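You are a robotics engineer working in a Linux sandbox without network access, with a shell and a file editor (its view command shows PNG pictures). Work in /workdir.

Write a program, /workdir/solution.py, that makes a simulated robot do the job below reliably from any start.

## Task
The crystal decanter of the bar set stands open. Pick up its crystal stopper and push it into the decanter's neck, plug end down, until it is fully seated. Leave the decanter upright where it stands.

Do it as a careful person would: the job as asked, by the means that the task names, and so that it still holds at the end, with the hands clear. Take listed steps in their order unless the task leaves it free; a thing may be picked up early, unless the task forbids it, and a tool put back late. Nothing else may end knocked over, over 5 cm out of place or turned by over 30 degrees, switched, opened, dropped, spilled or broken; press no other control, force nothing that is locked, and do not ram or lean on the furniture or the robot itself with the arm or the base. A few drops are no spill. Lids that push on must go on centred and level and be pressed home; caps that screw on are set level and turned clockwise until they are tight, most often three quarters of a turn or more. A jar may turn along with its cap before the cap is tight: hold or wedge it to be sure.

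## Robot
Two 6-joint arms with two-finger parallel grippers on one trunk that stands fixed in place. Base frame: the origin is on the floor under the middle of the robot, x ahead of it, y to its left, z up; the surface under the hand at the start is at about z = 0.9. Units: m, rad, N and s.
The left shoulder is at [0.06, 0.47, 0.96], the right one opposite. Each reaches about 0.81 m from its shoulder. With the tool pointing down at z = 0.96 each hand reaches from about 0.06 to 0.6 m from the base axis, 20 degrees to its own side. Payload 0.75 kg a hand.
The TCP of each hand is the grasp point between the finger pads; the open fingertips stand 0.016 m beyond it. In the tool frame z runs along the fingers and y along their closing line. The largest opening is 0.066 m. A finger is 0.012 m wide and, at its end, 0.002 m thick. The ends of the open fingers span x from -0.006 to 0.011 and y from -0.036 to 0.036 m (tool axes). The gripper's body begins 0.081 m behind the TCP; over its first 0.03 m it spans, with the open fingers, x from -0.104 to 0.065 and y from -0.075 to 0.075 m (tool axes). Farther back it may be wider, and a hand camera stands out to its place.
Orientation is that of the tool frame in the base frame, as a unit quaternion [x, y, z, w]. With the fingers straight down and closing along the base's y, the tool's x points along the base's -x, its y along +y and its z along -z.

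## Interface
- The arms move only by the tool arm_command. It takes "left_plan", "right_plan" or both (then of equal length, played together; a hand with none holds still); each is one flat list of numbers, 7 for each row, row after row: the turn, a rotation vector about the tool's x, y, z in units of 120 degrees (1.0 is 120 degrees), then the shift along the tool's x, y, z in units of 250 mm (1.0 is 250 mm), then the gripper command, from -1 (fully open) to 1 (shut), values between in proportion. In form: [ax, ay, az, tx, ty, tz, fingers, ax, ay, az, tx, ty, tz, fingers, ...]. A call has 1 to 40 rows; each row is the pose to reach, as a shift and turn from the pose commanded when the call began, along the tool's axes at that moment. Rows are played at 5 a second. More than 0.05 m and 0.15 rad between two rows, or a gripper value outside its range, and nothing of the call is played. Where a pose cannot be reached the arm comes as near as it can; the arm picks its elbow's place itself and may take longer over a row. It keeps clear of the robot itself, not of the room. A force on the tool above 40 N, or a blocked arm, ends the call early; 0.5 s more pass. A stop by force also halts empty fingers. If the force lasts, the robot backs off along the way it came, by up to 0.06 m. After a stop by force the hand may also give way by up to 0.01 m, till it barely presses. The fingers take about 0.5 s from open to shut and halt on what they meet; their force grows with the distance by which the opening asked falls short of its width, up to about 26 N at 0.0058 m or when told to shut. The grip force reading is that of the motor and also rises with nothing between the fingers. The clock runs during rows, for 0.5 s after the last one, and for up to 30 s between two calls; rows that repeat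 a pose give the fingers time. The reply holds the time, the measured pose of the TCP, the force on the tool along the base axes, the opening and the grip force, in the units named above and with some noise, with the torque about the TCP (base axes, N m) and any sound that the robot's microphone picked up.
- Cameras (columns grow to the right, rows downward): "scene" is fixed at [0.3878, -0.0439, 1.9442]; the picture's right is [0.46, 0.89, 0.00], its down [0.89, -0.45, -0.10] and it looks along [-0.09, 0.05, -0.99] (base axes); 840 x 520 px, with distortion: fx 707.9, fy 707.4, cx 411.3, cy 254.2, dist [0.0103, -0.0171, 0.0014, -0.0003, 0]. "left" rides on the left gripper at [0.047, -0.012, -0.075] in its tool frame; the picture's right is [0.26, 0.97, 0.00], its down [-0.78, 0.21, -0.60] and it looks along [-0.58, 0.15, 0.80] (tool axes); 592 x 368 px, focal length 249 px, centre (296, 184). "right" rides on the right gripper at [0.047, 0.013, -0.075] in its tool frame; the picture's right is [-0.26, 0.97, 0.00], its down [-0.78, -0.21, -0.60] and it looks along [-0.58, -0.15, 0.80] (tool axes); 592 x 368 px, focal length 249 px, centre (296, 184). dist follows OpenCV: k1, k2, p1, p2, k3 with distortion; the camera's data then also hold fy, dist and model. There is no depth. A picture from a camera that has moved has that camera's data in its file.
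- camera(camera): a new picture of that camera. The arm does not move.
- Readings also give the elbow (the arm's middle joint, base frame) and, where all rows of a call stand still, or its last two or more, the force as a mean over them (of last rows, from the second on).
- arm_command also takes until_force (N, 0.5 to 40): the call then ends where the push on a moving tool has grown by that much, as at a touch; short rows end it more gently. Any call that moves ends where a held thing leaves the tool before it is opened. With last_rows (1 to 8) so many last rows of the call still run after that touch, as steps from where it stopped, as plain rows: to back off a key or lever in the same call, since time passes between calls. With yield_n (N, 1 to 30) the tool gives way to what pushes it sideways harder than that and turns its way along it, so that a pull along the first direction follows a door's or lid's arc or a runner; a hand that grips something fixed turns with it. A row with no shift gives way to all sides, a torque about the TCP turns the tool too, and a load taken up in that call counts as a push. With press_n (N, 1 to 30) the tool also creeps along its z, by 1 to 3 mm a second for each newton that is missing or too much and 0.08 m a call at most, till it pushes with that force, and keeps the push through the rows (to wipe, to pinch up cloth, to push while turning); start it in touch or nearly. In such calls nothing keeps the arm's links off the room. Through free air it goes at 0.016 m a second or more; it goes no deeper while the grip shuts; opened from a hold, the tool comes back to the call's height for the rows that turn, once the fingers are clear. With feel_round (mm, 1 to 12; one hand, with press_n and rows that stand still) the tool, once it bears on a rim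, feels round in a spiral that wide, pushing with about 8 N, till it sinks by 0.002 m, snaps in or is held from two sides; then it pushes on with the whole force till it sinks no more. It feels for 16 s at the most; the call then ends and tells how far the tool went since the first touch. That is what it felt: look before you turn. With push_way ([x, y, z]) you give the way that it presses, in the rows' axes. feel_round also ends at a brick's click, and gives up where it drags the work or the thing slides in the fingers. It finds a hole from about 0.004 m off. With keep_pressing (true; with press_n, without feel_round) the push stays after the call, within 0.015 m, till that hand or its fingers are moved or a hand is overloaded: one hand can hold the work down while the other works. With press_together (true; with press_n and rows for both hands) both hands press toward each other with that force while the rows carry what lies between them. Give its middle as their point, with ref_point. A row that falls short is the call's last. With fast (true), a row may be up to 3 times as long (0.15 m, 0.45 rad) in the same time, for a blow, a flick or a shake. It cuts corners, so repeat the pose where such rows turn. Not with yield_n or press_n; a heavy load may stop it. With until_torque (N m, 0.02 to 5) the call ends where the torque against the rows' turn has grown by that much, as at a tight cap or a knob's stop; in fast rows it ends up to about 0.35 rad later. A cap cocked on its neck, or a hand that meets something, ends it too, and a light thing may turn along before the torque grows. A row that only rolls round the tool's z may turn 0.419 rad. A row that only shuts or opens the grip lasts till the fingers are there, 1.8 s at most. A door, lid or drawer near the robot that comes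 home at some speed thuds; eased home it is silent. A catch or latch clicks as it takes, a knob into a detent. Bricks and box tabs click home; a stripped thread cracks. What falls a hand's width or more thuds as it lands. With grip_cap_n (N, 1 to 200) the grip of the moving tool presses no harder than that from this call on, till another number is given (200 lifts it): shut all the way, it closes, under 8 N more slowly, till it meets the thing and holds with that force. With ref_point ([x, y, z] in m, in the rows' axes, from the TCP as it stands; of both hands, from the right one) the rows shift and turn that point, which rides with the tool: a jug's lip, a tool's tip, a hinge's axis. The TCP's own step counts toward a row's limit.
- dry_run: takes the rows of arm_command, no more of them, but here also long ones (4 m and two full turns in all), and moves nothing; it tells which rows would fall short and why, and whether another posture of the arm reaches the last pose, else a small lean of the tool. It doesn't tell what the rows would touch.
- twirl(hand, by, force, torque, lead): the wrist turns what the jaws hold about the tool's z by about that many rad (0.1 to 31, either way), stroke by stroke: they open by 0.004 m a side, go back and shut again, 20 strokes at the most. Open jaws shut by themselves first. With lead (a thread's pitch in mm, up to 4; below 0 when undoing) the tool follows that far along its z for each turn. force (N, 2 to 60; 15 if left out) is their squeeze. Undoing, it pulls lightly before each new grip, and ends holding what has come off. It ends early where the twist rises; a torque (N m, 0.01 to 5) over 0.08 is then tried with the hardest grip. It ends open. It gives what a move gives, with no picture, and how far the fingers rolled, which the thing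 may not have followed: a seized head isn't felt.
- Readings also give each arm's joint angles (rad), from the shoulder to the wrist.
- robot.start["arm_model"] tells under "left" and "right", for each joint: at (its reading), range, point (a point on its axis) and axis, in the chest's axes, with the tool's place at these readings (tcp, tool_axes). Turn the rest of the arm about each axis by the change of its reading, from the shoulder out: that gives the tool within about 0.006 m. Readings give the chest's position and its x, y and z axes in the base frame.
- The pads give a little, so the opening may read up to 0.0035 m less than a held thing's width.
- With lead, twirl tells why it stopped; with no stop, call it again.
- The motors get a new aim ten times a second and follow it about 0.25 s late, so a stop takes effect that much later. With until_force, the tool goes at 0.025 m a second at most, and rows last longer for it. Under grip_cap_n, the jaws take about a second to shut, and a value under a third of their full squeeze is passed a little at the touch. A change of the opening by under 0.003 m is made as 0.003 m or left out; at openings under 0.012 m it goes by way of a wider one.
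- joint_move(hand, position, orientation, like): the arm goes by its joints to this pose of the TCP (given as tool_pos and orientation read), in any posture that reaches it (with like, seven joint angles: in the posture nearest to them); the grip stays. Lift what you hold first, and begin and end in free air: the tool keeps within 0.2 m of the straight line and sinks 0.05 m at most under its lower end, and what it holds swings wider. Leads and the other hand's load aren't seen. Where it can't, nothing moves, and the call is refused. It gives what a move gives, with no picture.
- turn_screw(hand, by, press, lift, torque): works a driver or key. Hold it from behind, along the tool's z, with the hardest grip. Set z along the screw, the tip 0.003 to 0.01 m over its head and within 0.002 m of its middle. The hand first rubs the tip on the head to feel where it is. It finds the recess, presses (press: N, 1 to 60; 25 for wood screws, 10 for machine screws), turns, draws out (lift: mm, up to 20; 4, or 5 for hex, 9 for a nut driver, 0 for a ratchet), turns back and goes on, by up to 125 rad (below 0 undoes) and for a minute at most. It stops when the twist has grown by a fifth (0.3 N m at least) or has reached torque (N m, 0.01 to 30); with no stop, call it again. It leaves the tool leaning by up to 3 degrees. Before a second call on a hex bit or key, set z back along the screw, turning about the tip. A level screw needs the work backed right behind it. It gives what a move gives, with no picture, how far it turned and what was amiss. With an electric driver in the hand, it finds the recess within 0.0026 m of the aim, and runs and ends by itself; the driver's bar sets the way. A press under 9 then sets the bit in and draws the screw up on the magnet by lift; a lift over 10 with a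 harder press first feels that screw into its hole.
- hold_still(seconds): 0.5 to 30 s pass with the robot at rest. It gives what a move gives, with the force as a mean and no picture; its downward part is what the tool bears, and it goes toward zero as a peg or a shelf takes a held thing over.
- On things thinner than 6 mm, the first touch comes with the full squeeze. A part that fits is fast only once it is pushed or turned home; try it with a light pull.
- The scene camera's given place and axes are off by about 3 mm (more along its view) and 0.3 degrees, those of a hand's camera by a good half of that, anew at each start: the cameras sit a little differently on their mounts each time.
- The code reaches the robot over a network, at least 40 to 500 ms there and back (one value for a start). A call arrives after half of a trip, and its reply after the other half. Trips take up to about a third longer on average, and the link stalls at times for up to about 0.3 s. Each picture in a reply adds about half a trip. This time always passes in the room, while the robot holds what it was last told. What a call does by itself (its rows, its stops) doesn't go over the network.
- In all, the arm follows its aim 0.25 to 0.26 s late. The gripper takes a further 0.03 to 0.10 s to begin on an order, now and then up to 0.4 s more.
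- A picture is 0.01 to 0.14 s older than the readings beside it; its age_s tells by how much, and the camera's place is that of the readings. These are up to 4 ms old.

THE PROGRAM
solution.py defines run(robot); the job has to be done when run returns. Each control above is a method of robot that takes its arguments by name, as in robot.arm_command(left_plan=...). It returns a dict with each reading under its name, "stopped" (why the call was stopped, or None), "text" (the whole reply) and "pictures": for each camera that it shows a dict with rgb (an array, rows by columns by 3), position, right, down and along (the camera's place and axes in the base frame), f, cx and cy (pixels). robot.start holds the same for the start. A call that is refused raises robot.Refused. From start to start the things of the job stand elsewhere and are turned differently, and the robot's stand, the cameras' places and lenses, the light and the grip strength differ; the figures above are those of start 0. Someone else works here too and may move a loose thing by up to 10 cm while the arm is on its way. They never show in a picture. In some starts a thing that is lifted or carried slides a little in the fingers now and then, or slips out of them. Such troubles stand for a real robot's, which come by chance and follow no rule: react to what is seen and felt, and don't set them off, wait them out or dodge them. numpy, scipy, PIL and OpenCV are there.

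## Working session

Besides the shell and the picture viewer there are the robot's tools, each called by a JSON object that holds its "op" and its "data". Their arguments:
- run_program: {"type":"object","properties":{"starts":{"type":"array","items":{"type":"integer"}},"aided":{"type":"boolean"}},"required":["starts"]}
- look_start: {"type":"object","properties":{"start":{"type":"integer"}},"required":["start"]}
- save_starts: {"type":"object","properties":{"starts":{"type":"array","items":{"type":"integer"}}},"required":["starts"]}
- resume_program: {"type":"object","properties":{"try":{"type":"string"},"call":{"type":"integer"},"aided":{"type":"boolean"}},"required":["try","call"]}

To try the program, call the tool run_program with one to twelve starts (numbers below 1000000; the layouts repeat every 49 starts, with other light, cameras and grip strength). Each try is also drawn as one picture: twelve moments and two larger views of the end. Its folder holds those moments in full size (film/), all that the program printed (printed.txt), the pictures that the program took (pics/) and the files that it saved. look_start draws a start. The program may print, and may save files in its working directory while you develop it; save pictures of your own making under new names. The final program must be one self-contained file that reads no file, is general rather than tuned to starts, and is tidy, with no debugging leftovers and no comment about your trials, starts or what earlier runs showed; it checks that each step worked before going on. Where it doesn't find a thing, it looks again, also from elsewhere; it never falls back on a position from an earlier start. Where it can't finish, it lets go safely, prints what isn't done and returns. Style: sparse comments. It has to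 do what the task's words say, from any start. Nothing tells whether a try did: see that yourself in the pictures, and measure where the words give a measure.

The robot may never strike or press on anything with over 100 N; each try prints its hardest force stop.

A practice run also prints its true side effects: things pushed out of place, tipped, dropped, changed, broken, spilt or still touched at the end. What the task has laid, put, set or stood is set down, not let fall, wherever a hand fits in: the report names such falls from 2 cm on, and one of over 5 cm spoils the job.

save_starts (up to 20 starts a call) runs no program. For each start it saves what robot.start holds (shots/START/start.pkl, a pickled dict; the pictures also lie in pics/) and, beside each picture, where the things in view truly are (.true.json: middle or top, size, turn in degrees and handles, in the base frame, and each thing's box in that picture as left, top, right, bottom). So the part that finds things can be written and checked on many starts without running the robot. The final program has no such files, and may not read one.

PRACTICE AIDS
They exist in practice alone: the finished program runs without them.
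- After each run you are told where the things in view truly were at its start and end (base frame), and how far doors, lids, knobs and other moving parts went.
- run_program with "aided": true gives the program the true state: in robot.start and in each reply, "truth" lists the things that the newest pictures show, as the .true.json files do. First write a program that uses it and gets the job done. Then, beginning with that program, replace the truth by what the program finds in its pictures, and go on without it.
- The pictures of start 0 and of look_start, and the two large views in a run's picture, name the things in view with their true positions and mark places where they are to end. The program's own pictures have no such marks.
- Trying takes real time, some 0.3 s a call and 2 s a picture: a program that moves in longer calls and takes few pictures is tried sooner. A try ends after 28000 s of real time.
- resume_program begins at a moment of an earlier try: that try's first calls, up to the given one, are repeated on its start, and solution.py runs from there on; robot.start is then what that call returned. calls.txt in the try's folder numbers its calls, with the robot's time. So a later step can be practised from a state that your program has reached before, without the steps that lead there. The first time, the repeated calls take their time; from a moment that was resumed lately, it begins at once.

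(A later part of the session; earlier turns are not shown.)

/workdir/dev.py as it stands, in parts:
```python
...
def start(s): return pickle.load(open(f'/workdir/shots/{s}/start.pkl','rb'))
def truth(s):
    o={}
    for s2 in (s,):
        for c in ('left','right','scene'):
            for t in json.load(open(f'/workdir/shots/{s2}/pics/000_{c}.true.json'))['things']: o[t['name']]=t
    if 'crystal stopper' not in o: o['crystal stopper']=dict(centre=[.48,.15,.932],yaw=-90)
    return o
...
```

{"op": "run_program", "data": {"starts": [2], "aided": true}}

```text
start 2: the program ran to its end; ended at 113 s after 87 calls; force stops 0; side effects: none; picture: runs/008_start2/film.png
truly, at the start (base frame, m): crystal decanter middle [0.48, -0.137, 0.994], turned -29.0 degrees; crystal stopper middle [0.48, 0.2, 0.932], turned -90.0 degrees; sticky notes middle [0.635, 0.405, 0.905], turned -108.0 degrees
truly, at the end (base frame, m): crystal decanter middle [0.48, -0.137, 0.994], turned -29.0 degrees; crystal stopper middle [0.48, 0.2, 0.932], turned -90.0 degrees; stoneware mug middle [0.732, 0.293, 0.955], turned -90.0 degrees; sticky notes middle [0.635, 0.405, 0.905], turned -108.0 degrees; leather coaster middle [0.731, -0.017, 0.911], turned -90.0 degrees; cut glass tumbler middle [0.772, 0.151, 0.947], turned -82.0 degrees
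fk check 2.220446049250313e-16 [-0.  -0.3  1.4 -0.   2.  -0. ] [-0.002, -0.288, 0.0, 1.412, 0.0, 2.025, -0.003]
[ 0.4 -0.2 -5.3  0.1  1.   0. ]
zero [ 0.5 -0.5 -5.   0.   0.8 -0.1] [  9.5  -7.3 -11.9 -18.1   2.9  12.9]
zero [ 0.4 -0.7 -4.7  0.   0.8 -0.1] [  9.   -7.4 -10.7 -18.5   1.8  13.5]
zero [ 0.5 -1.  -4.5  0.   0.8 -0.1] [  8.9  -8.2  -9.  -18.9   1.1  14.1]
zero [ 0.6 -1.2 -4.3 -0.1  0.8 -0.1] [  9.3  -7.7  -9.  -19.4   2.8  14.3]
zero [ 0.5 -1.5 -4.2 -0.1  0.7 -0.1] [  7.8  -8.1  -9.3 -15.9   2.6  11. ]
zero [ 0.6 -1.7 -4.1 -0.1  0.7 -0. ] [  7.6  -9.1  -7.6 -16.1   1.3   9.5]
zero [ 0.6 -1.8 -4.  -0.2  0.7 -0.2] [  8.1  -7.9  -8.9 -16.5   4.3  11.1]
zero [ 0.6 -2.  -3.9 -0.2  0.7 -0.2] [  7.9  -8.3  -8.  -16.6   3.8  11.4]
0.04 [[1.2 0.8 2.  0.2 0.2 0.1]
 [0.5 0.7 0.5 0.3 0.2 0.2]
 [0.6 0.7 1.  0.3 0.2 0.2]]
0.005 [[1.1 1.2 1.4 0.4 0.2 0.2]
 [0.6 0.7 0.6 0.3 0.2 0.2]
 [1.1 0.6 0.6 0.2 0.2 0.3]]
0.002 [[0.7 2.  1.9 0.4 0.3 0.2]
 [0.5 0.6 1.  0.1 0.2 0.3]
 [1.2 1.2 0.9 0.2 0.2 0.2]]
jm [-1.1  2.8 -4.2  0.4  0.4  0.4] 108.4
jm [-1.1  2.5 -4.3  0.4  0.4  0.4] 109.3
jm [-1.   2.4 -4.3  0.4  0.4  0.4] 110.1
jm [-1.   2.3 -4.4  0.4  0.4  0.4] 111.0
jm [-0.8  2.1 -4.6  0.5  0.4  0.3] 111.8
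jm [-0.8  2.1 -4.6  0.5  0.4  0.3] 112.7
```

```bash
cd /workdir && ls . src runs && cat src/a_geom.py src/b_vision.py
```

```text
.:
build.sh
cams7.pkl
cand0.pkl
cand1.pkl
crop.py
dev.py
fing.py
fing2.py
fing3.py
fitshape.py
fitshape2.py
kin.py
lib0.py
medcams.pkl
o0.txt
o1.txt
pics
prof.py
runs
sheet.py
shots
solution.py
src
start0
t1.py
t2.py
t3.py
vis0.py
vis1.py
x1.py

runs:
002_start1
005_start0
006_start1
007_start0
008_start2

src:
a_geom.py
b_vision.py
c_search.py
d_arm.py
"""Put the crystal stopper into the decanter and press it home."""
import itertools
from functools import cached_property

import cv2
import numpy as np
from scipy.optimize import least_squares
from scipy.spatial.transform import Rotation

TABLE = 0.9
UP = np.array([0.0, 0.0, 1.0])
MM = 0.001
DEG = np.pi / 180


# ---------------------------------------------------------------- geometry

def rot(vector):
    return cv2.Rodrigues(np.asarray(vector, float))[0]


def rotvec(matrix):
    return Rotation.from_matrix(matrix[:3, :3]).as_rotvec()


def pose(place=(0, 0, 0), axes=np.eye(3)):
    matrix = np.eye(4)
    matrix[:3, :3], matrix[:3, 3] = axes, place
    return matrix


def inv(matrix):
    return pose(-matrix[:3, :3].T @ matrix[:3, 3], matrix[:3, :3].T)


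def apply(matrix, points):
    return np.asarray(points) @ matrix[:3, :3].T + matrix[:3, 3]


def shifted(matrix, by):
    return pose(by) @ matrix


def twist(step, centre):
    """The motion that turns by step[3:] about centre and shifts by step[:3]."""
    turn = rot(step[3:])
    return pose(centre - turn @ centre + step[:3], turn)


def standing(x, y, yaw, z=TABLE):
    return pose((x, y, z), rot(UP * yaw))


def yaw_of(matrix):
    return np.arctan2(matrix[1, 0] - matrix[0, 1], matrix[0, 0] + matrix[1, 1])


def lean_of(matrix):
    return np.arccos(np.clip(matrix[2, 2], -1, 1))


def norm(vectors):
    return np.linalg.norm(vectors, axis=-1)


def circle(z, radius):
    angles = np.arange(24) * np.pi / 12
    return np.c_[radius * np.cos(angles), radius * np.sin(angles), np.full(24, z)] * MM


def square(z, half, chamfer):
    corner = np.array([[half, half - chamfer, z], [half - chamfer, half, z]]) * MM
    return np.vstack([corner @ rot(UP * k * np.pi / 2).T for k in range(4)])


# Convex parts, with the origin in the middle of the foot.
STOPPER = [
    np.vstack([circle(0, 12.5), circle(1.8, 13.3), circle(24, 13.8)]),
    np.vstack([circle(24, 13.8), circle(31.5, 18.3)]),
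    np.vstack([square(31.5, 20.3, 2), square(41, 30.5, 4.7), square(56.3, 30.5, 4.7), square(63.5, 23.6, 3.6)]),
]
DECANTER = [
    np.vstack([square(0, 42, 4), square(3, 44, 4), square(148, 44, 4), square(150.4, 41.6, 3), circle(164, 22.7)]),
    np.vstack([circle(164, 22.7), circle(170.7, 18.1)]),
    np.vstack([circle(170.7, 18.1), circle(177, 18.1)]),
    np.vstack([circle(177, 18.1), circle(182.2, 27.3), circle(187.2, 28.3), circle(189, 23.8)]),
]
HEAD = 0.0487
STOPPER_TOP = 0.0635
PLUG = 0.024
LIP = 0.189
# The outline of an open finger as the hand's camera sees it, in the tool frame.
FINGER = np.array([[11.6, 54.3, -10], [8.5, 33.6, 17.5], [-2.4, 33.5, 18.6], [-18.4, 37.7, -30]]) * MM


# ---------------------------------------------------------------- vision

def sample(image, pixels, outside=cv2.BORDER_REPLICATE):
    pixels = pixels.astype(np.float32)
    return cv2.remap(image, pixels[..., 0], pixels[..., 1], cv2.INTER_LINEAR, borderMode=outside)


def blur(image, sigma):
    return cv2.GaussianBlur(image, (0, 0), sigma)


class View:
    """A picture free of distortion, and the pose of its camera."""

    def __init__(self, picture):
        self.rgb = np.ascontiguousarray(picture["rgb"])
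        self.focal = np.array([picture["f"], picture.get("fy", picture["f"])])
        self.centre = np.array([picture["cx"], picture["cy"]]) - 0.5
        if np.any(picture.get("dist", 0)):
            lens = np.diag([*self.focal, 1.0])
            lens[:2, 2] = self.centre
            maps = cv2.initUndistortRectifyMap(lens, np.asarray(picture["dist"], float), None, lens,
                                               self.rgb.shape[1::-1], cv2.CV_32FC1)
            self.rgb = cv2.remap(self.rgb, *maps, cv2.INTER_CUBIC, borderMode=cv2.BORDER_REPLICATE)
        axes = np.column_stack([picture["right"], picture["down"], picture["along"]])
        self.read_pose = pose(picture["position"], Rotation.from_matrix(axes).as_matrix())
        self.pose = self.read_pose
        self.clear = np.zeros(self.rgb.shape[:2], np.float32)
        self.clear[3:-3, 3:-3] = 1

    def project(self, points):
        local = (np.asarray(points) - self.pose[:3, 3]) @ self.pose[:3, :3]
        return local[..., :2] / np.maximum(local[..., 2:], MM) * self.focal + self.centre

    def shows(self, pixels):
        return sample(self.clear, np.atleast_2d(pixels)[None], cv2.BORDER_CONSTANT)[0] > 0.5

    @cached_property
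    def tones(self):
        """Brightness and two colour contrasts, on a log scale."""
        red, green, blue = cv2.split(np.log(self.rgb.astype(np.float32) + 12))
        return blur(cv2.merge([(red + green + blue) / 3, 2.5 * (red - blue), 2.5 * green - 1.25 * (red + blue)]), 0.6)

    @cached_property
    def borders(self):
        return border_maps(self)

    @cached_property
    def busy(self):
        grey = self.tones[..., 0]
        return (cv2.morphologyEx(grey, cv2.MORPH_GRADIENT, np.ones((3, 3))) > 0.2).astype(np.float32)

    @cached_property
    def wood(self):
        red, green, blue = cv2.split(blur(self.rgb.astype(np.float32), 1) + 2)
        brown = (red > 1.18 * green) & (red < 2.2 * green) & (green > blue) & (green < 2.3 * blue)
        return cv2.erode((brown & (red > 25) & (red < 215)) * self.clear, np.ones((5, 5)))

    @cached_property
    def wood_hue(self):
        return np.median(self.tones[..., 1][self.wood > 0]) if self.wood.any() else 1.4


def contrast(first, second):
    step = np.sqrt(np.square(first - second).sum(-1))
    return step / (step + 0.35)


def border_evidence(inner, outer, farther, farthest):
    """High at an edge that has calm ground outside it."""
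    return contrast(inner, outer) - 0.5 * contrast(outer, farther) - 0.2 * contrast(farther, farthest)


def outline(shape, view, place, step=2.0):
    """Points along the silhouette, in the world, and their outward normals in the picture."""
    hulls = []
    for part in shape:
        corners = apply(place, part)
        pixels = view.project(corners)
        order = cv2.convexHull(pixels.astype(np.float32), returnPoints=False)[:, 0]
        after = np.roll(order, -1)
        sides = pixels[after] - pixels[order]
        lengths = norm(sides) + 1e-9
        hulls.append((corners[order], corners[after], pixels[order], lengths, sides[:, ::-1] * [1, -1] / lengths[:, None]))
    points, normals = [], []
    for own in hulls:
        starts, ends, _, lengths, outward = own
        run = np.r_[0, np.cumsum(lengths)]
        marks = np.arange(step / 2, run[-1], max(step, run[-1] / 600))
        side = np.searchsorted(run, marks) - 1
        along = starts[side] + (ends - starts)[side] * ((marks - run[side]) / lengths[side])[:, None]
        beside = view.project(along) + 0.7 * outward[side]
        free = np.ones(len(marks), bool)
        for other in hulls:
            if other is not own:
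                free &= (beside @ other[4].T - (other[2] * other[4]).sum(1)).max(1) > 0
        points.append(along[free])
        normals.append(outward[side][free])
    return np.vstack(points), np.vstack(normals)


class Edges:
    """The evidence across an outline in some views, and how each degree of freedom moves that outline."""
    STEP = 0.5

    def __init__(self, trace, views, place, freedom, centre, reach):
        self.offsets = np.arange(-reach, reach + self.STEP, self.STEP)
        line = np.arange(-reach - 1, reach + 5 + self.STEP, self.STEP)
        profiles, slopes, self.total = [], [], 0
        for view in views:
            points, normals = trace(view, place)
            self.total += len(points)
            pixels = view.project(points)
            seen = view.shows(pixels)
            if seen.sum() < 3:
                continue
            points, normals, pixels = points[seen], normals[seen], pixels[seen]
            tones = sample(view.tones, pixels[:, None] + normals[:, None] * line[:, None])
            count = len(self.offsets)
            profiles.append(border_evidence(*(tones[:, k:k + count] for k in (0, 4, 8, 12))))
            moved = points + 0.01 * (freedom[:, None, :3] + np.cross(freedom[:, None, 3:], points - centre))
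            slopes.append(100 * ((view.project(moved) - pixels) * normals).sum(-1).T)
        self.profiles = np.vstack(profiles or [np.zeros((1, len(self.offsets)), np.float32)])
        self.slopes = np.vstack(slopes or [np.zeros((1, len(freedom)))])

    def scores(self, steps, slack=0):
        profiles = cv2.dilate(self.profiles, np.ones((1, 2 * slack + 1)))
        index = np.rint((steps @ self.slopes.T - self.offsets[0]) / self.STEP).astype(int)
        return profiles[np.arange(len(profiles)), index.clip(0, len(self.offsets) - 1)].mean(-1)

    def climb(self, step, spent, widths):
        """Mean shift to the nearest peak, against a prior of which spent is used up already."""
        weights = np.maximum(self.profiles, 0) ** 2
        for width in widths:
            near = weights * np.exp(-0.5 * ((self.offsets - (self.slopes @ step)[:, None]) / width) ** 2)
            mass = near.sum(1) + 1e-9
            trust = mass / (mass + 0.1 * width) / width ** 2 * 0.15
            system = self.slopes.T * trust
            step = np.linalg.solve(system @ self.slopes + np.eye(len(step)),
                                   system @ (near @ self.offsets / mass) - spent)
        return step


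def fit(trace, views, place, freedom, centre):
    """Move place by the rows of freedom (twists about centre, one sigma each) till the outline meets the edges."""
    freedom = np.asarray(freedom, float)
    spent = np.zeros(len(freedom))
    draws = np.random.default_rng(0).normal(size=(3000, len(freedom)))
    widest = np.percentile(norm(Edges(trace, views, place, freedom, centre, 1).slopes), 80)
    for spread in (1, 0.3, 0):
        reach = int(np.clip(3 * widest * spread, 6, 70))
        edges = Edges(trace, views, twist(spent @ freedom, centre) @ place, freedom, centre, reach)
        steps = np.zeros((1, len(freedom)))
        if spread:
            tries = draws * spread
            merit = edges.scores(tries, slack=max(1, reach // 8)) - 0.004 * np.square(tries + spent).sum(1)
            steps = np.vstack([steps, tries[np.argsort(-merit)[:6]]])
        widths = np.geomspace(max(1.5, reach / 10), 0.8, 14)
        steps = np.array([edges.climb(step, spent, widths) for step in steps])
        merit = edges.scores(steps) - 0.002 * np.square(steps + spent).sum(1)
        spent = spent + steps[merit.argmax()]
    score = edges.scores(steps)[0] * min(1, 2 * len(edges.profiles) / max(edges.total, 1))
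    return twist(spent @ freedom, centre) @ place, float(score)


def freedoms(x=0, y=0, z=0, roll=0, pitch=0, yaw=0, axes=np.eye(3)):
    """Independent spreads in millimetres and degrees, along and about the given axes."""
    spreads = np.array([x * MM, y * MM, z * MM, roll * DEG, pitch * DEG, yaw * DEG])
    return (np.diag(spreads) @ np.kron(np.eye(2), axes.T))[spreads > 0]


def fit_shape(shape, views, place, freedom):
    centre = apply(place, UP * 0.75 * shape[-1][:, 2].max())
    return fit(lambda view, at: outline(shape, view, at), views, place, freedom, centre)


def finger_edges(view, tool):
    points, normals = [], []
    for side in (1, -1):
        chain = apply(tool, FINGER * [1, side, 1])
        for start, end, count in zip(chain, chain[1:], (30, 16, 30)):
            points.append(start + (end - start) * np.linspace(0.1, 0.9, count)[:, None])
            run = view.project(end) - view.project(start)
            normals.append(np.tile(side * run[::-1] * [-1, 1] / norm(run), (count, 1)))
    return np.vstack(points), np.vstack(normals)
```

```bash
cd /workdir && cat src/c_search.py src/d_arm.py; cat build.sh dev.py x1.py
```

```text
def border_maps(view):
    """Evidence of a border at each pixel, for sixteen outward directions."""
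    height, width = view.clear.shape
    maps = np.zeros((16, height, width), np.float32)
    for k in range(16):
        way = np.array([np.cos(k * np.pi / 8), np.sin(k * np.pi / 8)])
        layers = [cv2.warpAffine(view.tones, np.c_[np.eye(2), -way * offset], (width, height),
                                 borderMode=cv2.BORDER_REPLICATE) for offset in (-1, 1, 3, 5)]
        maps[k] = cv2.dilate(border_evidence(*layers), np.ones((3, 3))) * view.clear
    return maps


def glassiness(shape, view, place):
    """From 0 to 1: the inside of the silhouette is full of fine edges and greyer than the table."""
    rim = view.project(outline(shape, view, place)[0])
    inside = np.vstack([rim.mean(0) + (rim - rim.mean(0)) * share for share in (0.3, 0.5, 0.7, 0.85)])
    inside = inside[view.shows(inside)][None]
    if inside.shape[1] < 20:
        return 0.0
    busy = sample(view.busy, inside).mean()
    greyer = view.wood_hue - np.median(sample(view.tones, inside)[..., 1])
    return float(np.clip((busy - 0.12) / 0.25, 0, 1) * np.clip((greyer - 0.15) / 0.35, 0, 1))


def search(shape, view, rests, low, high, keep=8):
    """Slide the shape, in each of its resting poses, over a part of the table; the best fits come first."""
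    maps, found = view.borders, []
    height, width = view.clear.shape
    cell = 0.04
    steps = np.array(list(itertools.product((np.arange(16) - 7.5) * cell / 16, repeat=2)), np.float32)
    for x, y in itertools.product(*(np.arange(a + cell / 2, b + cell / 2, cell) for a, b in zip(low, high))):
        middle = np.array([x, y, TABLE + 0.5 * shape[-1][:, 2].max()])
        depth = apply(inv(view.pose), middle)[2]
        if depth < 0.08 or not view.shows(view.project(middle + np.c_[steps[::15], np.zeros(18)])).any():
            continue
        best = (0, None)
        for rest in rests:
            place = shifted(rest, (x, y, 0))
            points, normals = outline(shape, view, place, step=max(2, 0.004 * view.focal[0] / depth))
            pixels = view.project(points)
            slopes = np.array([view.project(points + way * MM) - pixels for way in np.eye(3)[:2]]) / MM
            moved = (pixels.ravel() + 0.5).astype(np.float32) + steps @ slopes.reshape(2, -1).astype(np.float32)
            moved = moved.astype(np.int32)
            layer = np.rint(np.arctan2(normals[:, 1], normals[:, 0]) * 8 / np.pi).astype(np.int32) % 16
            scores = maps.take((layer * height + moved[:, 1::2].clip(0, height - 1)) * width
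                               + moved[:, ::2].clip(0, width - 1)).mean(1)
            if scores.max() > best[0]:
                best = scores.max(), shifted(place, (*steps[scores.argmax()], 0))
        if best[1] is not None:
            found.append((best[0] * glassiness(shape, view, best[1]), best[1]))
    found.sort(key=lambda item: -item[0])
    fits = [fit_shape(shape, [view], place, freedoms(2, 2, yaw=3)) for _, place in found[:keep]]
    fits = [(place, score * glassiness(shape, view, place)) for place, score in fits]
    return sorted(fits, key=lambda item: -item[1])


def grain(view, ground, sigma):
    """The wood's grain as the view shows it on a grid of table points, and where it shows wood at all."""
    pixels = view.project(ground)
    rays = ground - view.pose[:3, 3]
    usable = (rays @ view.pose[:3, 2] > 0.03) & (-rays[..., 2] > 0.22 * norm(rays))
    mask = usable * (sample(view.wood, pixels, cv2.BORDER_CONSTANT) > 0.9).astype(np.float32)
    grey = sample(view.tones[..., 0].copy(), pixels) * mask
    fine, coarse = (blur(grey, s) / (blur(mask, s) + 1e-4) for s in (sigma, 6 * sigma))
    return ((fine - coarse) * mask)[::2, ::2].copy(), mask[::2, ::2]


def grain_matches(view, reference, cell, reach, half=12):
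    """Pairs of table points, as the view and the reference place them, and how sharp each pair is along x and y."""
    spot = view.pose[:2, 3] + 0.15 * view.pose[:2, 2]
    axis = np.arange(-0.3, 0.3, cell / 2)
    ground = np.dstack([*np.meshgrid(spot[0] + axis, spot[1] + axis, indexing="ij"), np.full((len(axis),) * 2, TABLE)])
    (own, own_mask), (other, other_mask) = grain(view, ground, 1.6), grain(reference, ground, 1.6)
    ground, margin, rows = ground[::2, ::2], half + reach, []
    covered = np.minimum(*(cv2.blur(mask, (2 * half + 1,) * 2) for mask in (own_mask, other_mask)))
    for i, j in itertools.product(range(margin, len(ground) - margin, int(0.016 / cell)), repeat=2):
        if covered[i, j] < 0.7:
            continue
        likeness = cv2.matchTemplate(other[i - margin:i + margin + 1, j - margin:j + margin + 1],
                                     own[i - half:i + half + 1, j - half:j + half + 1], cv2.TM_CCOEFF_NORMED)
        a, b = np.unravel_index(likeness.argmax(), likeness.shape)
        if likeness[a, b] < 0.5 or min(a, b) == 0 or max(a, b) == 2 * reach:
            continue
        before, after = likeness[[a - 1, a], [b, b - 1]], likeness[[a + 1, a], [b, b + 1]]
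        bend = 2 * likeness[a, b] - before - after + 1e-6
        shift = (np.array([a, b]) - reach + (after - before) / (2 * bend)) * cell
        rows.append([*ground[i, j], *(ground[i, j, :2] + shift), *np.minimum(1, np.sqrt(bend / 0.15))])
    return np.array(rows).reshape(-1, 7)


def register(view, reference):
    """Correct the view's pose by matching the table's grain with the reference view; False if there is too little."""
    first, step = view.pose, np.zeros(6)
    eye = first[:3, 3]
    spread = np.repeat([6 * MM, 3 * DEG], 3)

    def misses(step, rays, pairs):
        turned, moved = rays @ (rot(step[3:]) @ first[:3, :3]).T, eye + step[:3]
        hits = moved[:2] + turned[:, :2] * (TABLE - moved[2]) / np.minimum(turned[:, 2:], -MM)
        return np.r_[((hits - pairs[:, 3:5]) * pairs[:, 5:]).ravel() / MM, 0.5 * step / spread]

    agreeing = 0
    for cell, reach, scales in ((2.5 * MM, 20, (10, 4, 1.5)), (1.5 * MM, 8, (2, 0.7)), (1.5 * MM, 3, (0.5,))):
        pairs = grain_matches(view, reference, cell, reach)
        if len(pairs) >= 10:
            rays = apply(inv(view.pose), pairs[:, :3])
            for scale in scales:
                result = least_squares(misses, step, x_scale=spread, loss="cauchy", f_scale=scale, args=(rays, pairs))
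                step = result.x
            view.pose = twist(step, eye) @ first
        agreeing = (norm(result.fun[:-6].reshape(-1, 2)) < 0.8).sum() if len(pairs) >= 10 else 0
    good = agreeing >= max(30, 0.55 * len(pairs)) and np.abs(step / spread).max() < 4
    if not good:
        view.pose = first
    return good


# ---------------------------------------------------------------- arms

OPEN, SHUT = -1.0, 1.0
UPPER_ARM, ELBOW_OFFSET, FOREARM, WRIST_TO_TCP = 0.3, 0.0596, 0.3, 0.2
# Half the dead band that friction gives each joint, and how far gravity lets each sink (rad).
FRICTION = np.array([3.5, 14, 5, 4, 5, 5]) * 1e-3
SAG = np.array([0, 14, 6, 0, 1, 0]) * 1e-3


def about_y(angle):
    return rot((0, angle, 0))


def pointing(place, heading, tilt):
    """A tool pose with a level closing line, the fingers tilted from straight down toward heading."""
    return pose(place, rot(UP * heading) @ about_y(np.pi - tilt))


def between(first, second, share):
    step = np.r_[second[:3, 3] - first[:3, 3], rotvec(second @ inv(first))]
    return twist(step * share, first[:3, 3]) @ first


def eased(count):
    shares = np.arange(1, count + 1) / count
    return shares - 0.7 * np.sin(2 * np.pi * shares) / (2 * np.pi)


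class Arm:
    """Kinematics of one arm: waist, shoulder, elbow and a spherical wrist."""

    def __init__(self, start, name):
        model = start["arm_model"][name]
        self.shoulder = np.add(model["point"][1], start["chest position"])
        self.sense = np.sign(model["axis"][0][2])
        self.limits = np.delete(np.array(model["range"]), 2, axis=0)

    def chain(self, q):
        """The tool's pose, the elbow, the wrist and the six joint axes."""
        waist = rot(UP * self.sense * q[0])
        fore = waist @ about_y(q[1] + q[2])
        rolled = fore @ rot(UP * self.sense * q[3])
        axes = rolled @ about_y(q[4]) @ rot(UP * self.sense * q[5])
        elbow = self.shoulder + waist @ about_y(q[1]) @ (ELBOW_OFFSET, 0, UPPER_ARM)
        wrist = elbow + FOREARM * fore[:, 2]
        joint_axes = [self.sense * UP, waist[:, 1], waist[:, 1], self.sense * fore[:, 2], rolled[:, 1], self.sense * axes[:, 2]]
        return pose(wrist + WRIST_TO_TCP * axes[:, 2], axes), elbow, wrist, np.array(joint_axes)

    def forward(self, q):
        return self.chain(q)[0]

    def jacobian(self, q):
        tool, elbow, wrist, axes = self.chain(q)
        levers = tool[:3, 3] - np.array([self.shoulder, self.shoulder, elbow, wrist, wrist, wrist])
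        return np.vstack([np.cross(axes, levers).T, axes.T])

    def joints(self, tool):
        """Elbow up and wrist bent forward; a pose too far away gives the stretched arm."""
        x, y, z = tool[:3, 3] - WRIST_TO_TCP * tool[:3, 2] - self.shoulder
        upper, kink = np.hypot(UPPER_ARM, ELBOW_OFFSET), np.arctan2(ELBOW_OFFSET, UPPER_ARM)
        bend = np.arccos(np.clip((x * x + y * y + z * z - upper ** 2 - FOREARM ** 2) / (2 * upper * FOREARM), -1, 1))
        lift = np.arctan2(np.hypot(x, y), z) - np.arctan2(FOREARM * np.sin(bend), upper + FOREARM * np.cos(bend))
        heading = np.arctan2(y, x)
        wrist = (rot(UP * heading) @ about_y(lift + bend)).T @ tool[:3, :3]
        return np.array([self.sense * heading, lift - kink, bend + kink,
                         self.sense * np.arctan2(wrist[1, 2], wrist[0, 2]), lean_of(wrist),
                         self.sense * np.arctan2(wrist[2, 1], -wrist[2, 0])])

    def ease(self, tool):
        """The least margin, in rad, that this pose leaves to the joints' stops and to the singular postures."""
        q = self.joints(tool)
        return min((q - self.limits[:, 0]).min(), (self.limits[:, 1] - q).min(), 0.6 * (q[2] - 0.42), q[4] - 0.2)


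class Hand:
    """One arm with its gripper and camera. Poses are true ones: readings plus the offset seen by the camera."""

    def __init__(self, robot, name):
        self.robot, self.name, self.arm = robot, name, Arm(robot.start, name)
        self.note(robot.start)
        self.grip = OPEN
        self.shift, self.turn = np.zeros(3), np.eye(3)
        self.mount = inv(self.read) @ View(robot.start["pictures"][name]).pose
        self.command = self.arm.forward(self.q - SAG)
        self.bias = -SAG

    def note(self, reply):
        self.read = pose(reply[self.name + "_tool_pos"], Rotation.from_quat(reply[self.name + "_orientation"]).as_matrix())
        self.q = self.arm.joints(self.read)
        self.width = reply[self.name + "_width"]
        self.force = np.array(reply[self.name + "_wrist_force"])

    @property
    def tool(self):
        return pose(self.read[:3, 3] + self.shift, self.turn @ self.read[:3, :3])

    def as_read(self, tool):
        return pose(tool[:3, 3] - self.shift, self.turn.T @ tool[:3, :3])

    def play(self, commands, **options):
        """Send command poses as rows; gives the reason for an early stop, or None."""
        for first in range(0, len(commands), 40):
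            rows = []
            for command in commands[first:first + 40]:
                step = inv(self.command) @ command
                rows += [*(rotvec(step) / (120 * DEG)), *(step[:3, 3] / 0.25), self.grip]
            reply = self.robot.arm_command(**{self.name + "_plan": [float(value) for value in rows]}, **options)
            self.note(reply)
            self.command = command
            if reply["stopped"] or options.get("press_n"):
                self.command = self.arm.forward(self.q + self.bias)
                return reply["stopped"]
        return None

    def follow(self, path, **options):
        """Run through joint angles, leading each joint by its sag and friction."""
        aim = self.arm.joints(self.command)
        before, start, commands = self.q, self.q, [self.command]
        side = np.clip((aim - self.q - self.bias) / FRICTION, -1, 1)
        for q in path:
            side = np.clip(side + (q - before) / 1e-3, -1, 1)
            goal, last = self.arm.forward(q + self.bias + FRICTION * side), commands[-1]
            parts = int(max(norm(goal[:3, 3] - last[:3, 3]) / 0.045, norm(rotvec(goal @ inv(last))) / 0.14)) + 1
            commands += [between(last, goal, (k + 1) / parts) for k in range(parts)]
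            before = q
        stopped = self.play(commands[1:] + commands[-1:], **options)
        if not stopped:
            lead = self.arm.joints(self.command) - self.q
            slid = (self.q - start) * side > 3e-3
            side = np.where(slid, side, np.clip((lead - self.bias) / FRICTION, -1, 1))
            self.bias = self.bias + 0.7 * (lead - FRICTION * side - self.bias)
        return stopped

    def line(self, tool, speed=0.08, **options):
        start, goal = self.read, self.as_read(tool)
        seconds = max(norm(goal[:3, 3] - start[:3, 3]) / speed, norm(rotvec(goal @ inv(start))) / 0.35)
        return self.follow([self.arm.joints(between(start, goal, share)) for share in eased(int(5 * seconds) + 2)], **options)

    def settle(self, tool, tolerance=1.2 * MM, tries=5):
        """Creep up on a pose till it is within tolerance sideways and twice that in height."""
        for _ in range(tries):
            if norm((tool[:3, 3] - self.tool[:3, 3]) * (1, 1, 0.5)) < tolerance and norm(rotvec(tool @ inv(self.tool))) < 10 * tolerance:
                return True
            if self.line(tool):
                break
        return False

    def set_grip(self, grip):
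        self.grip = grip
        return self.play([self.command] * 5)

    def look(self, reference=None):
        """Take a picture; if it shows enough of the table, learn from it where the hand truly is."""
        view = View(self.robot.camera(camera=self.name)["pictures"][self.name])
        view.pose = self.tool @ self.mount
        for side in (1, -1):
            ridge, tip, corner, inner = (FINGER + (0, self.width / 2 - 0.034, 0)) * (1, side, 1)
            ends = view.project(apply(self.tool, [ridge, tip, corner, inner]))
            ends[[0, 3]] += 8 * (ends[[0, 3]] - ends[[1, 2]])
            cv2.fillPoly(view.clear, [ends.astype(np.int32)], 0)
            cv2.polylines(view.clear, [ends.astype(np.int32)], True, 0, 9)
        view.placed = reference is not None and register(view, reference)
        if view.placed:
            self.adopt(view.pose @ inv(self.mount))
        return view

    def adopt(self, tool):
        self.shift, self.turn = tool[:3, 3] - self.read[:3, 3], tool[:3, :3] @ self.read[:3, :3].T

    def find_fingers(self, view):
        """Measure where the camera sits, from the open fingers in its picture."""
        masked, view.clear = view.clear, np.ones_like(view.clear)
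        tool, score = fit(finger_edges, [view], self.tool, freedoms(2, 2, 2), self.tool[:3, 3])
        view.clear = masked
        if score > 0.25:
            self.mount = inv(tool) @ view.pose
            self.adopt(tool)
        return score > 0.25
#!/bin/bash
# usage: build.sh [extra files]  -> solution.py
cat /workdir/src/[a-y]_*.py "$@" > /workdir/solution.py
import glob,pickle,json,time
from PIL import Image
for _f in sorted(glob.glob('/workdir/src/[a-y]_*.py')): exec(compile(open(_f).read(),_f,'exec'))
np.set_printoptions(precision=2,suppress=True,linewidth=200)
STARTS=sorted(int(p.split('/')[-2]) for p in glob.glob('/workdir/shots/*/start.pkl'))
def start(s): return pickle.load(open(f'/workdir/shots/{s}/start.pkl','rb'))
def truth(s):
    o={}
    for s2 in (s,):
        for c in ('left','right','scene'):
            for t in json.load(open(f'/workdir/shots/{s2}/pics/000_{c}.true.json'))['things']: o[t['name']]=t
    if 'crystal stopper' not in o: o['crystal stopper']=dict(centre=[.48,.15,.932],yaw=-90)
    return o
def loadpic(f):
    p=json.load(open(f[:-4]+'.json'));p['rgb']=np.array(Image.open(f).convert('RGB'));return p
def draw(v,pts,box=None,S=3,size=130,gamma=.75):
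    uv=v.project(pts);m=(uv.min(0)+uv.max(0))/2 if box is None else box
    M=np.array([[S,0,S*(size/2-m[0])],[0,S,S*(size/2-m[1])]])
    im=cv2.warpAffine(((v.rgb/255)**gamma*255).astype(np.uint8),M,(int(size*S),int(size*S)),flags=cv2.INTER_CUBIC)
    for p,ok in zip(uv@M[:,:2].T+M[:,2],v.shows(uv)): cv2.circle(im,(int(round(p[0])),int(round(p[1]))),1,(0,255,0) if ok else (255,0,255),-1)
    return im
def tile(ims,cols):
    ims=list(ims)
    while len(ims)%cols: ims.append(np.zeros_like(ims[0]))
    return np.vstack([np.hstack(ims[i:i+cols]) for i in range(0,len(ims),cols)])
def label(im,t):
    cv2.putText(im,t,(3,14),0,.45,(255,255,0),1,cv2.LINE_AA);return im
def save(im,f='/workdir/pics/a.jpg'): Image.fromarray(im).save(f,quality=90)

def run(robot):
    np.set_printoptions(precision=1,suppress=True,linewidth=200)
    H=Hand(robot,'left')
    print('fk check',(H.arm.forward(H.q)-H.read).max(),H.q,robot.start['left_joint angles'])
    T=pointing((.36,.14,1.03),0,45*DEG)
    H.line(T,.15)
    err=lambda T:np.r_[(H.tool[:3,3]-T[:3,3])*1000,rotvec(H.tool@inv(T))/DEG]
    print(err(T))
    for i in range(8):
        H.play([H.command]*2);print('zero',err(T),(H.arm.joints(H.command)-H.q)*1000)
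    rng=np.random.default_rng(0)
    for size in (.04,.005,.002):
        E=[]
        for i in range(8):
            T2=twist(np.r_[rng.normal(size=3)*size*.6,rng.normal(size=3)*size],T[:3,3])@T
            e=[]
            for k in range(3):
                H.line(T2);e.append(err(T2))
            E.append(e)
        print(size,np.sqrt(np.mean(np.square(E),0)))
    for i in range(6):
        r=robot.joint_move(hand='left',position=T[:3,3].tolist(),orientation=Rotation.from_matrix(T[:3,:3]).as_quat().tolist());H.note(r);print('jm',err(T),r['clock'])
```

View /workdir/start0/pics/000_scene.png

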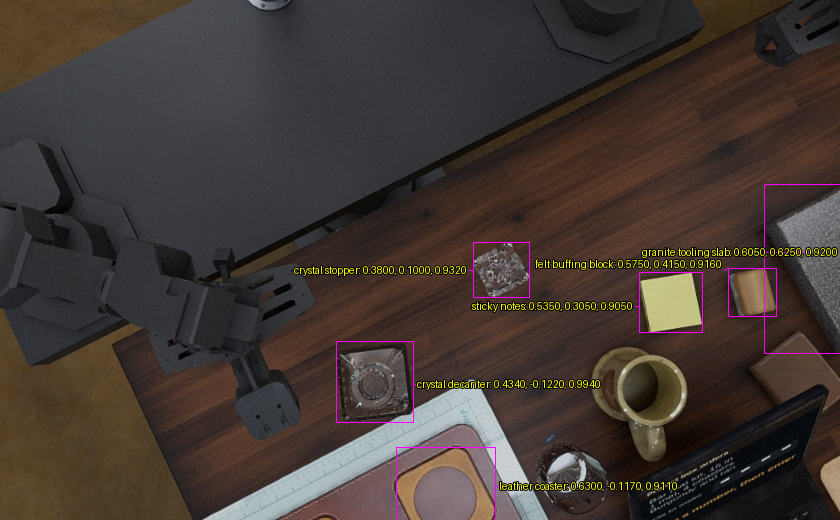

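```bash
cd /workdir && cat t1.py t2.py | head -80; python3 - <<'E'
exec(open('dev.py').read())
for s in range(0,49):
    t=truth(s);d=start(s)
    a=t['crystal stopper'];b=t.get('crystal decanter') or [v for k,v in t.items() if 'decanter' in k][0]
    print(s,np.round(a['centre'][:2],3),a.get('yaw'),np.round(b['centre'][:2],3),b.get('yaw'),np.round(d['arm_model']['left']['point'][1],3),np.round(d['chest position'],3))
E
```

```text
from dev import *
ims=[]
for s in STARTS:
    d=start(s);T=truth(s);v=View(d['pictures']['scene']);o=[];t0=time.time()
    for name,shape in (('crystal stopper',STOPPER),('crystal decanter',DECANTER)):
        t=T[name];P=standing(*t['centre'][:2],t['yaw']*DEG)
        Q,sc=fit_shape(shape,[v],P,freedoms(6,6,yaw=4))
        o+=[(Q-P)[:2,3]*1000,round(yaw_of(inv(P)@Q)/DEG,1),round(sc,2)]
    for h in ('left','right'):
        v=View(d['pictures'][h]);tool=pose(d[h+'_tool_pos'],Rotation.from_quat(d[h+'_orientation']).as_matrix())
        Q,sc=fit(finger_edges,[v],tool,freedoms(2,2,2),tool[:3,3]);o+=[(inv(Q)@v.pose)[:3,3]*1000,round(sc,2)]
    print(s,*o,round(time.time()-t0,2))
from dev import *
import sys
UPR=[standing(0,0,a*DEG) for a in np.arange(0,90,7.5)]
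for s in STARTS[int(sys.argv[1])::2]:
    d=start(s);T=truth(s);v=View(d['pictures']['scene']);o=''
    if s in (25,74): T['crystal stopper']['centre']=[.53,.15]
    for name,shape in (('crystal stopper',STOPPER),('crystal decanter',DECANTER)):
        F=search(shape,v,UPR,(.16,-.36),(.72,.4))
        e=[norm(P[:2,3]-T[name]['centre'][:2]) for P,sc in F]
        o+=' %.2f/%.2f'%(max([0]+[f[1] for f,x in zip(F,e) if x<.016]),max([0]+[f[1] for f,x in zip(F,e) if x>.03]))
    for h in ('left','right'):
        w=View(d['pictures'][h]);t0=time.time();ok=register(w,v);o+=' %s %.1f %.0f'%('ok' if ok else 'NO',norm(rotvec(w.pose@inv(w.read_pose)))/DEG,norm(w.pose[:3,3]-w.read_pose[:3,3])*1000)
    print(s,o,flush=True)
print(time.time()-t0)
0 [0.38 0.1 ] -90.0 [ 0.43 -0.12] 69.0 [0.06 0.47 0.  ] [-0.   -0.    0.96]
1 [0.43 0.15] -90.0 [ 0.37 -0.06] 14.0 [0.06 0.47 0.  ] [0.   0.   0.96]
2 [0.48 0.2 ] -90.0 [ 0.48 -0.14] -29.0 [0.06 0.47 0.  ] [ 0.   -0.    0.96]
3 [0.48 0.2 ] -90.0 [0.5  0.04] 45.0 [0.06 0.47 0.  ] [-0.   -0.    0.96]
4 [0.38 0.15] -90.0 [ 0.32 -0.06] -90.0 [0.06 0.47 0.  ] [ 0.   -0.    0.96]
5 [0.38 0.2 ] -90.0 [ 0.3  -0.06] 144.0 [0.06 0.47 0.  ] [0.   0.   0.96]
6 [0.38 0.15] -90.0 [ 0.33 -0.02] -173.0 [0.06 0.47 0.  ] [-0.    0.    0.96]
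7 [0.38 0.2 ] -90.0 [ 0.41 -0.09] -173.0 [0.06 0.47 0.  ] [-0.   -0.    0.96]
8 [0.43 0.15] -90.0 [0.47 0.05] -91.0 [0.06 0.47 0.  ] [-0.   -0.    0.96]
9 [0.43 0.1 ] -90.0 [0.4  0.01] 180.0 [0.06 0.47 0.  ] [ 0.   -0.    0.96]
10 [0.43 0.1 ] -90.0 [ 0.38 -0.08] 175.0 [0.06 0.47 0.  ] [-0.   -0.    0.96]
11 [0.48 0.2 ] -90.0 [ 0.45 -0.09] 24.0 [0.06 0.47 0.  ] [-0.    0.    0.96]
12 [0.43 0.15] -90.0 [ 0.42 -0.06] 88.0 [0.06 0.47 0.  ] [ 0.   -0.    0.96]
13 [0.43 0.15] -90.0 [ 0.46 -0.02] -88.0 [0.06 0.47 0.  ] [-0.   -0.    0.96]
14 [0.38 0.1 ] -90.0 [ 0.38 -0.06] -68.0 [0.06 0.47 0.  ] [0.   0.   0.96]
15 [0.43 0.1 ] -90.0 [ 0.34 -0.03] 69.0 [0.06 0.47 0.  ] [-0.   -0.    0.96]
16 [0.43 0.15] -90.0 [ 0.46 -0.14] 8.0 [0.06 0.47 0.  ] [ 0.   -0.    0.96]
17 [0.38 0.15] -90.0 [0.32 0.03] -128.0 [0.06 0.47 0.  ] [0.   0.   0.96]
18 [0.43 0.2 ] -90.0 [ 0.39 -0.03] -159.0 [0.06 0.47 0.  ] [ 0.   -0.    0.96]
19 [0.43 0.2 ] -90.0 [ 0.38 -0.09] -83.0 [0.06 0.47 0.  ] [-0.    0.    0.96]
20 [0.38 0.1 ] -90.0 [ 0.31 -0.05] -100.0 [0.06 0.47 0.  ] [-0.    0.    0.96]
21 [0.38 0.2 ] -90.0 [ 0.45 -0.1 ] 105.0 [0.06 0.47 0.  ] [-0.    0.    0.96]
22 [0.43 0.15] -90.0 [ 0.37 -0.12] -169.0 [0.06 0.47 0.  ] [ 0.   -0.    0.96]
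23 [0.43 0.15] -90.0 [ 0.47 -0.02] 15.0 [0.06 0.47 0.  ] [-0.    0.    0.96]
24 [0.48 0.2 ] -90.0 [ 0.45 -0.08] -115.0 [0.06 0.47 0.  ] [-0.    0.    0.96]
25 [0.48 0.15] -90 [ 0.49 -0.06] 159.0 [0.06 0.47 0.  ] [0.   0.   0.96]
26 [0.43 0.1 ] -90.0 [ 0.4  -0.01] -142.0 [0.06 0.47 0.  ] [-0.    0.    0.96]
27 [0.48 0.15] -90.0 [ 0.42 -0.14] -43.0 [0.06 0.47 0.  ] [-0.    0.    0.96]
28 [0.43 0.15] -90.0 [ 0.46 -0.03] 134.0 [0.06 0.47 0.  ] [ 0.   -0.    0.96]
29 [0.48 0.15] -90.0 [0.44 0.05] 72.0 [0.06 0.47 0.  ] [ 0.   -0.    0.96]
30 [0.48 0.2 ] -90.0 [ 0.44 -0.09] -42.0 [0.06 0.47 0.  ] [0.   0.   0.96]
31 [0.48 0.1 ] -90.0 [ 0.5  -0.18] 8.0 [0.06 0.47 0.  ] [0.   0.   0.96]
32 [0.43 0.1 ] -90.0 [ 0.46 -0.2 ] 5.0 [0.06 0.47 0.  ] [0.   0.   0.96]
33 [0.38 0.15] -90.0 [ 0.35 -0.16] -65.0 [0.06 0.47 0.  ] [0.   0.   0.96]
34 [0.43 0.15] -90.0 [ 0.38 -0.11] 174.0 [0.06 0.47 0.  ] [-0.   -0.    0.96]
35 [0.38 0.15] -90.0 [ 0.37 -0.16] 156.0 [0.06 0.47 0.  ] [-0.   -0.    0.96]
36 [0.38 0.15] -90.0 [ 0.32 -0.13] -179.0 [0.06 0.47 0.  ] [ 0.   -0.    0.96]
37 [0.48 0.2 ] -90.0 [ 0.42 -0.  ] -19.0 [0.06 0.47 0.  ] [0.   0.   0.96]
38 [0.48 0.15] -90.0 [ 0.51 -0.08] 98.0 [0.06 0.47 0.  ] [ 0.   -0.    0.96]
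39 [0.43 0.2 ] -90.0 [0.35 0.05] 119.0 [0.06 0.47 0.  ] [-0.   -0.    0.96]
40 [0.43 0.1 ] -90.0 [ 0.36 -0.14] 124.0 [0.06 0.47 0.  ] [-0.    0.    0.96]
41 [0.43 0.1 ] -90.0 [ 0.46 -0.02] -8.0 [0.06 0.47 0.  ] [ 0.   -0.    0.96]
42 [0.38 0.2 ] -90.0 [ 0.41 -0.14] -36.0 [0.06 0.47 0.  ] [-0.    0.    0.96]
43 [0.43 0.1 ] -90.0 [ 0.43 -0.09] -3.0 [0.06 0.47 0.  ] [-0.   -0.    0.96]
44 [0.48 0.1 ] -90.0 [ 0.42 -0.11] 164.0 [0.06 0.47 0.  ] [-0.    0.    0.96]
45 [0.38 0.1 ] -90.0 [ 0.35 -0.2 ] 114.0 [0.06 0.47 0.  ] [ 0.   -0.    0.96]
46 [0.38 0.1 ] -90.0 [ 0.29 -0.07] 53.0 [0.06 0.47 0.  ] [ 0.   -0.    0.96]
47 [0.38 0.15] -90.0 [ 0.38 -0.11] 80.0 [0.06 0.47 0.  ] [0.   0.   0.96]
48 [0.43 0.2 ] -90.0 [0.45 0.02] 57.0 [0.06 0.47 0.  ] [-0.    0.    0.96]
```

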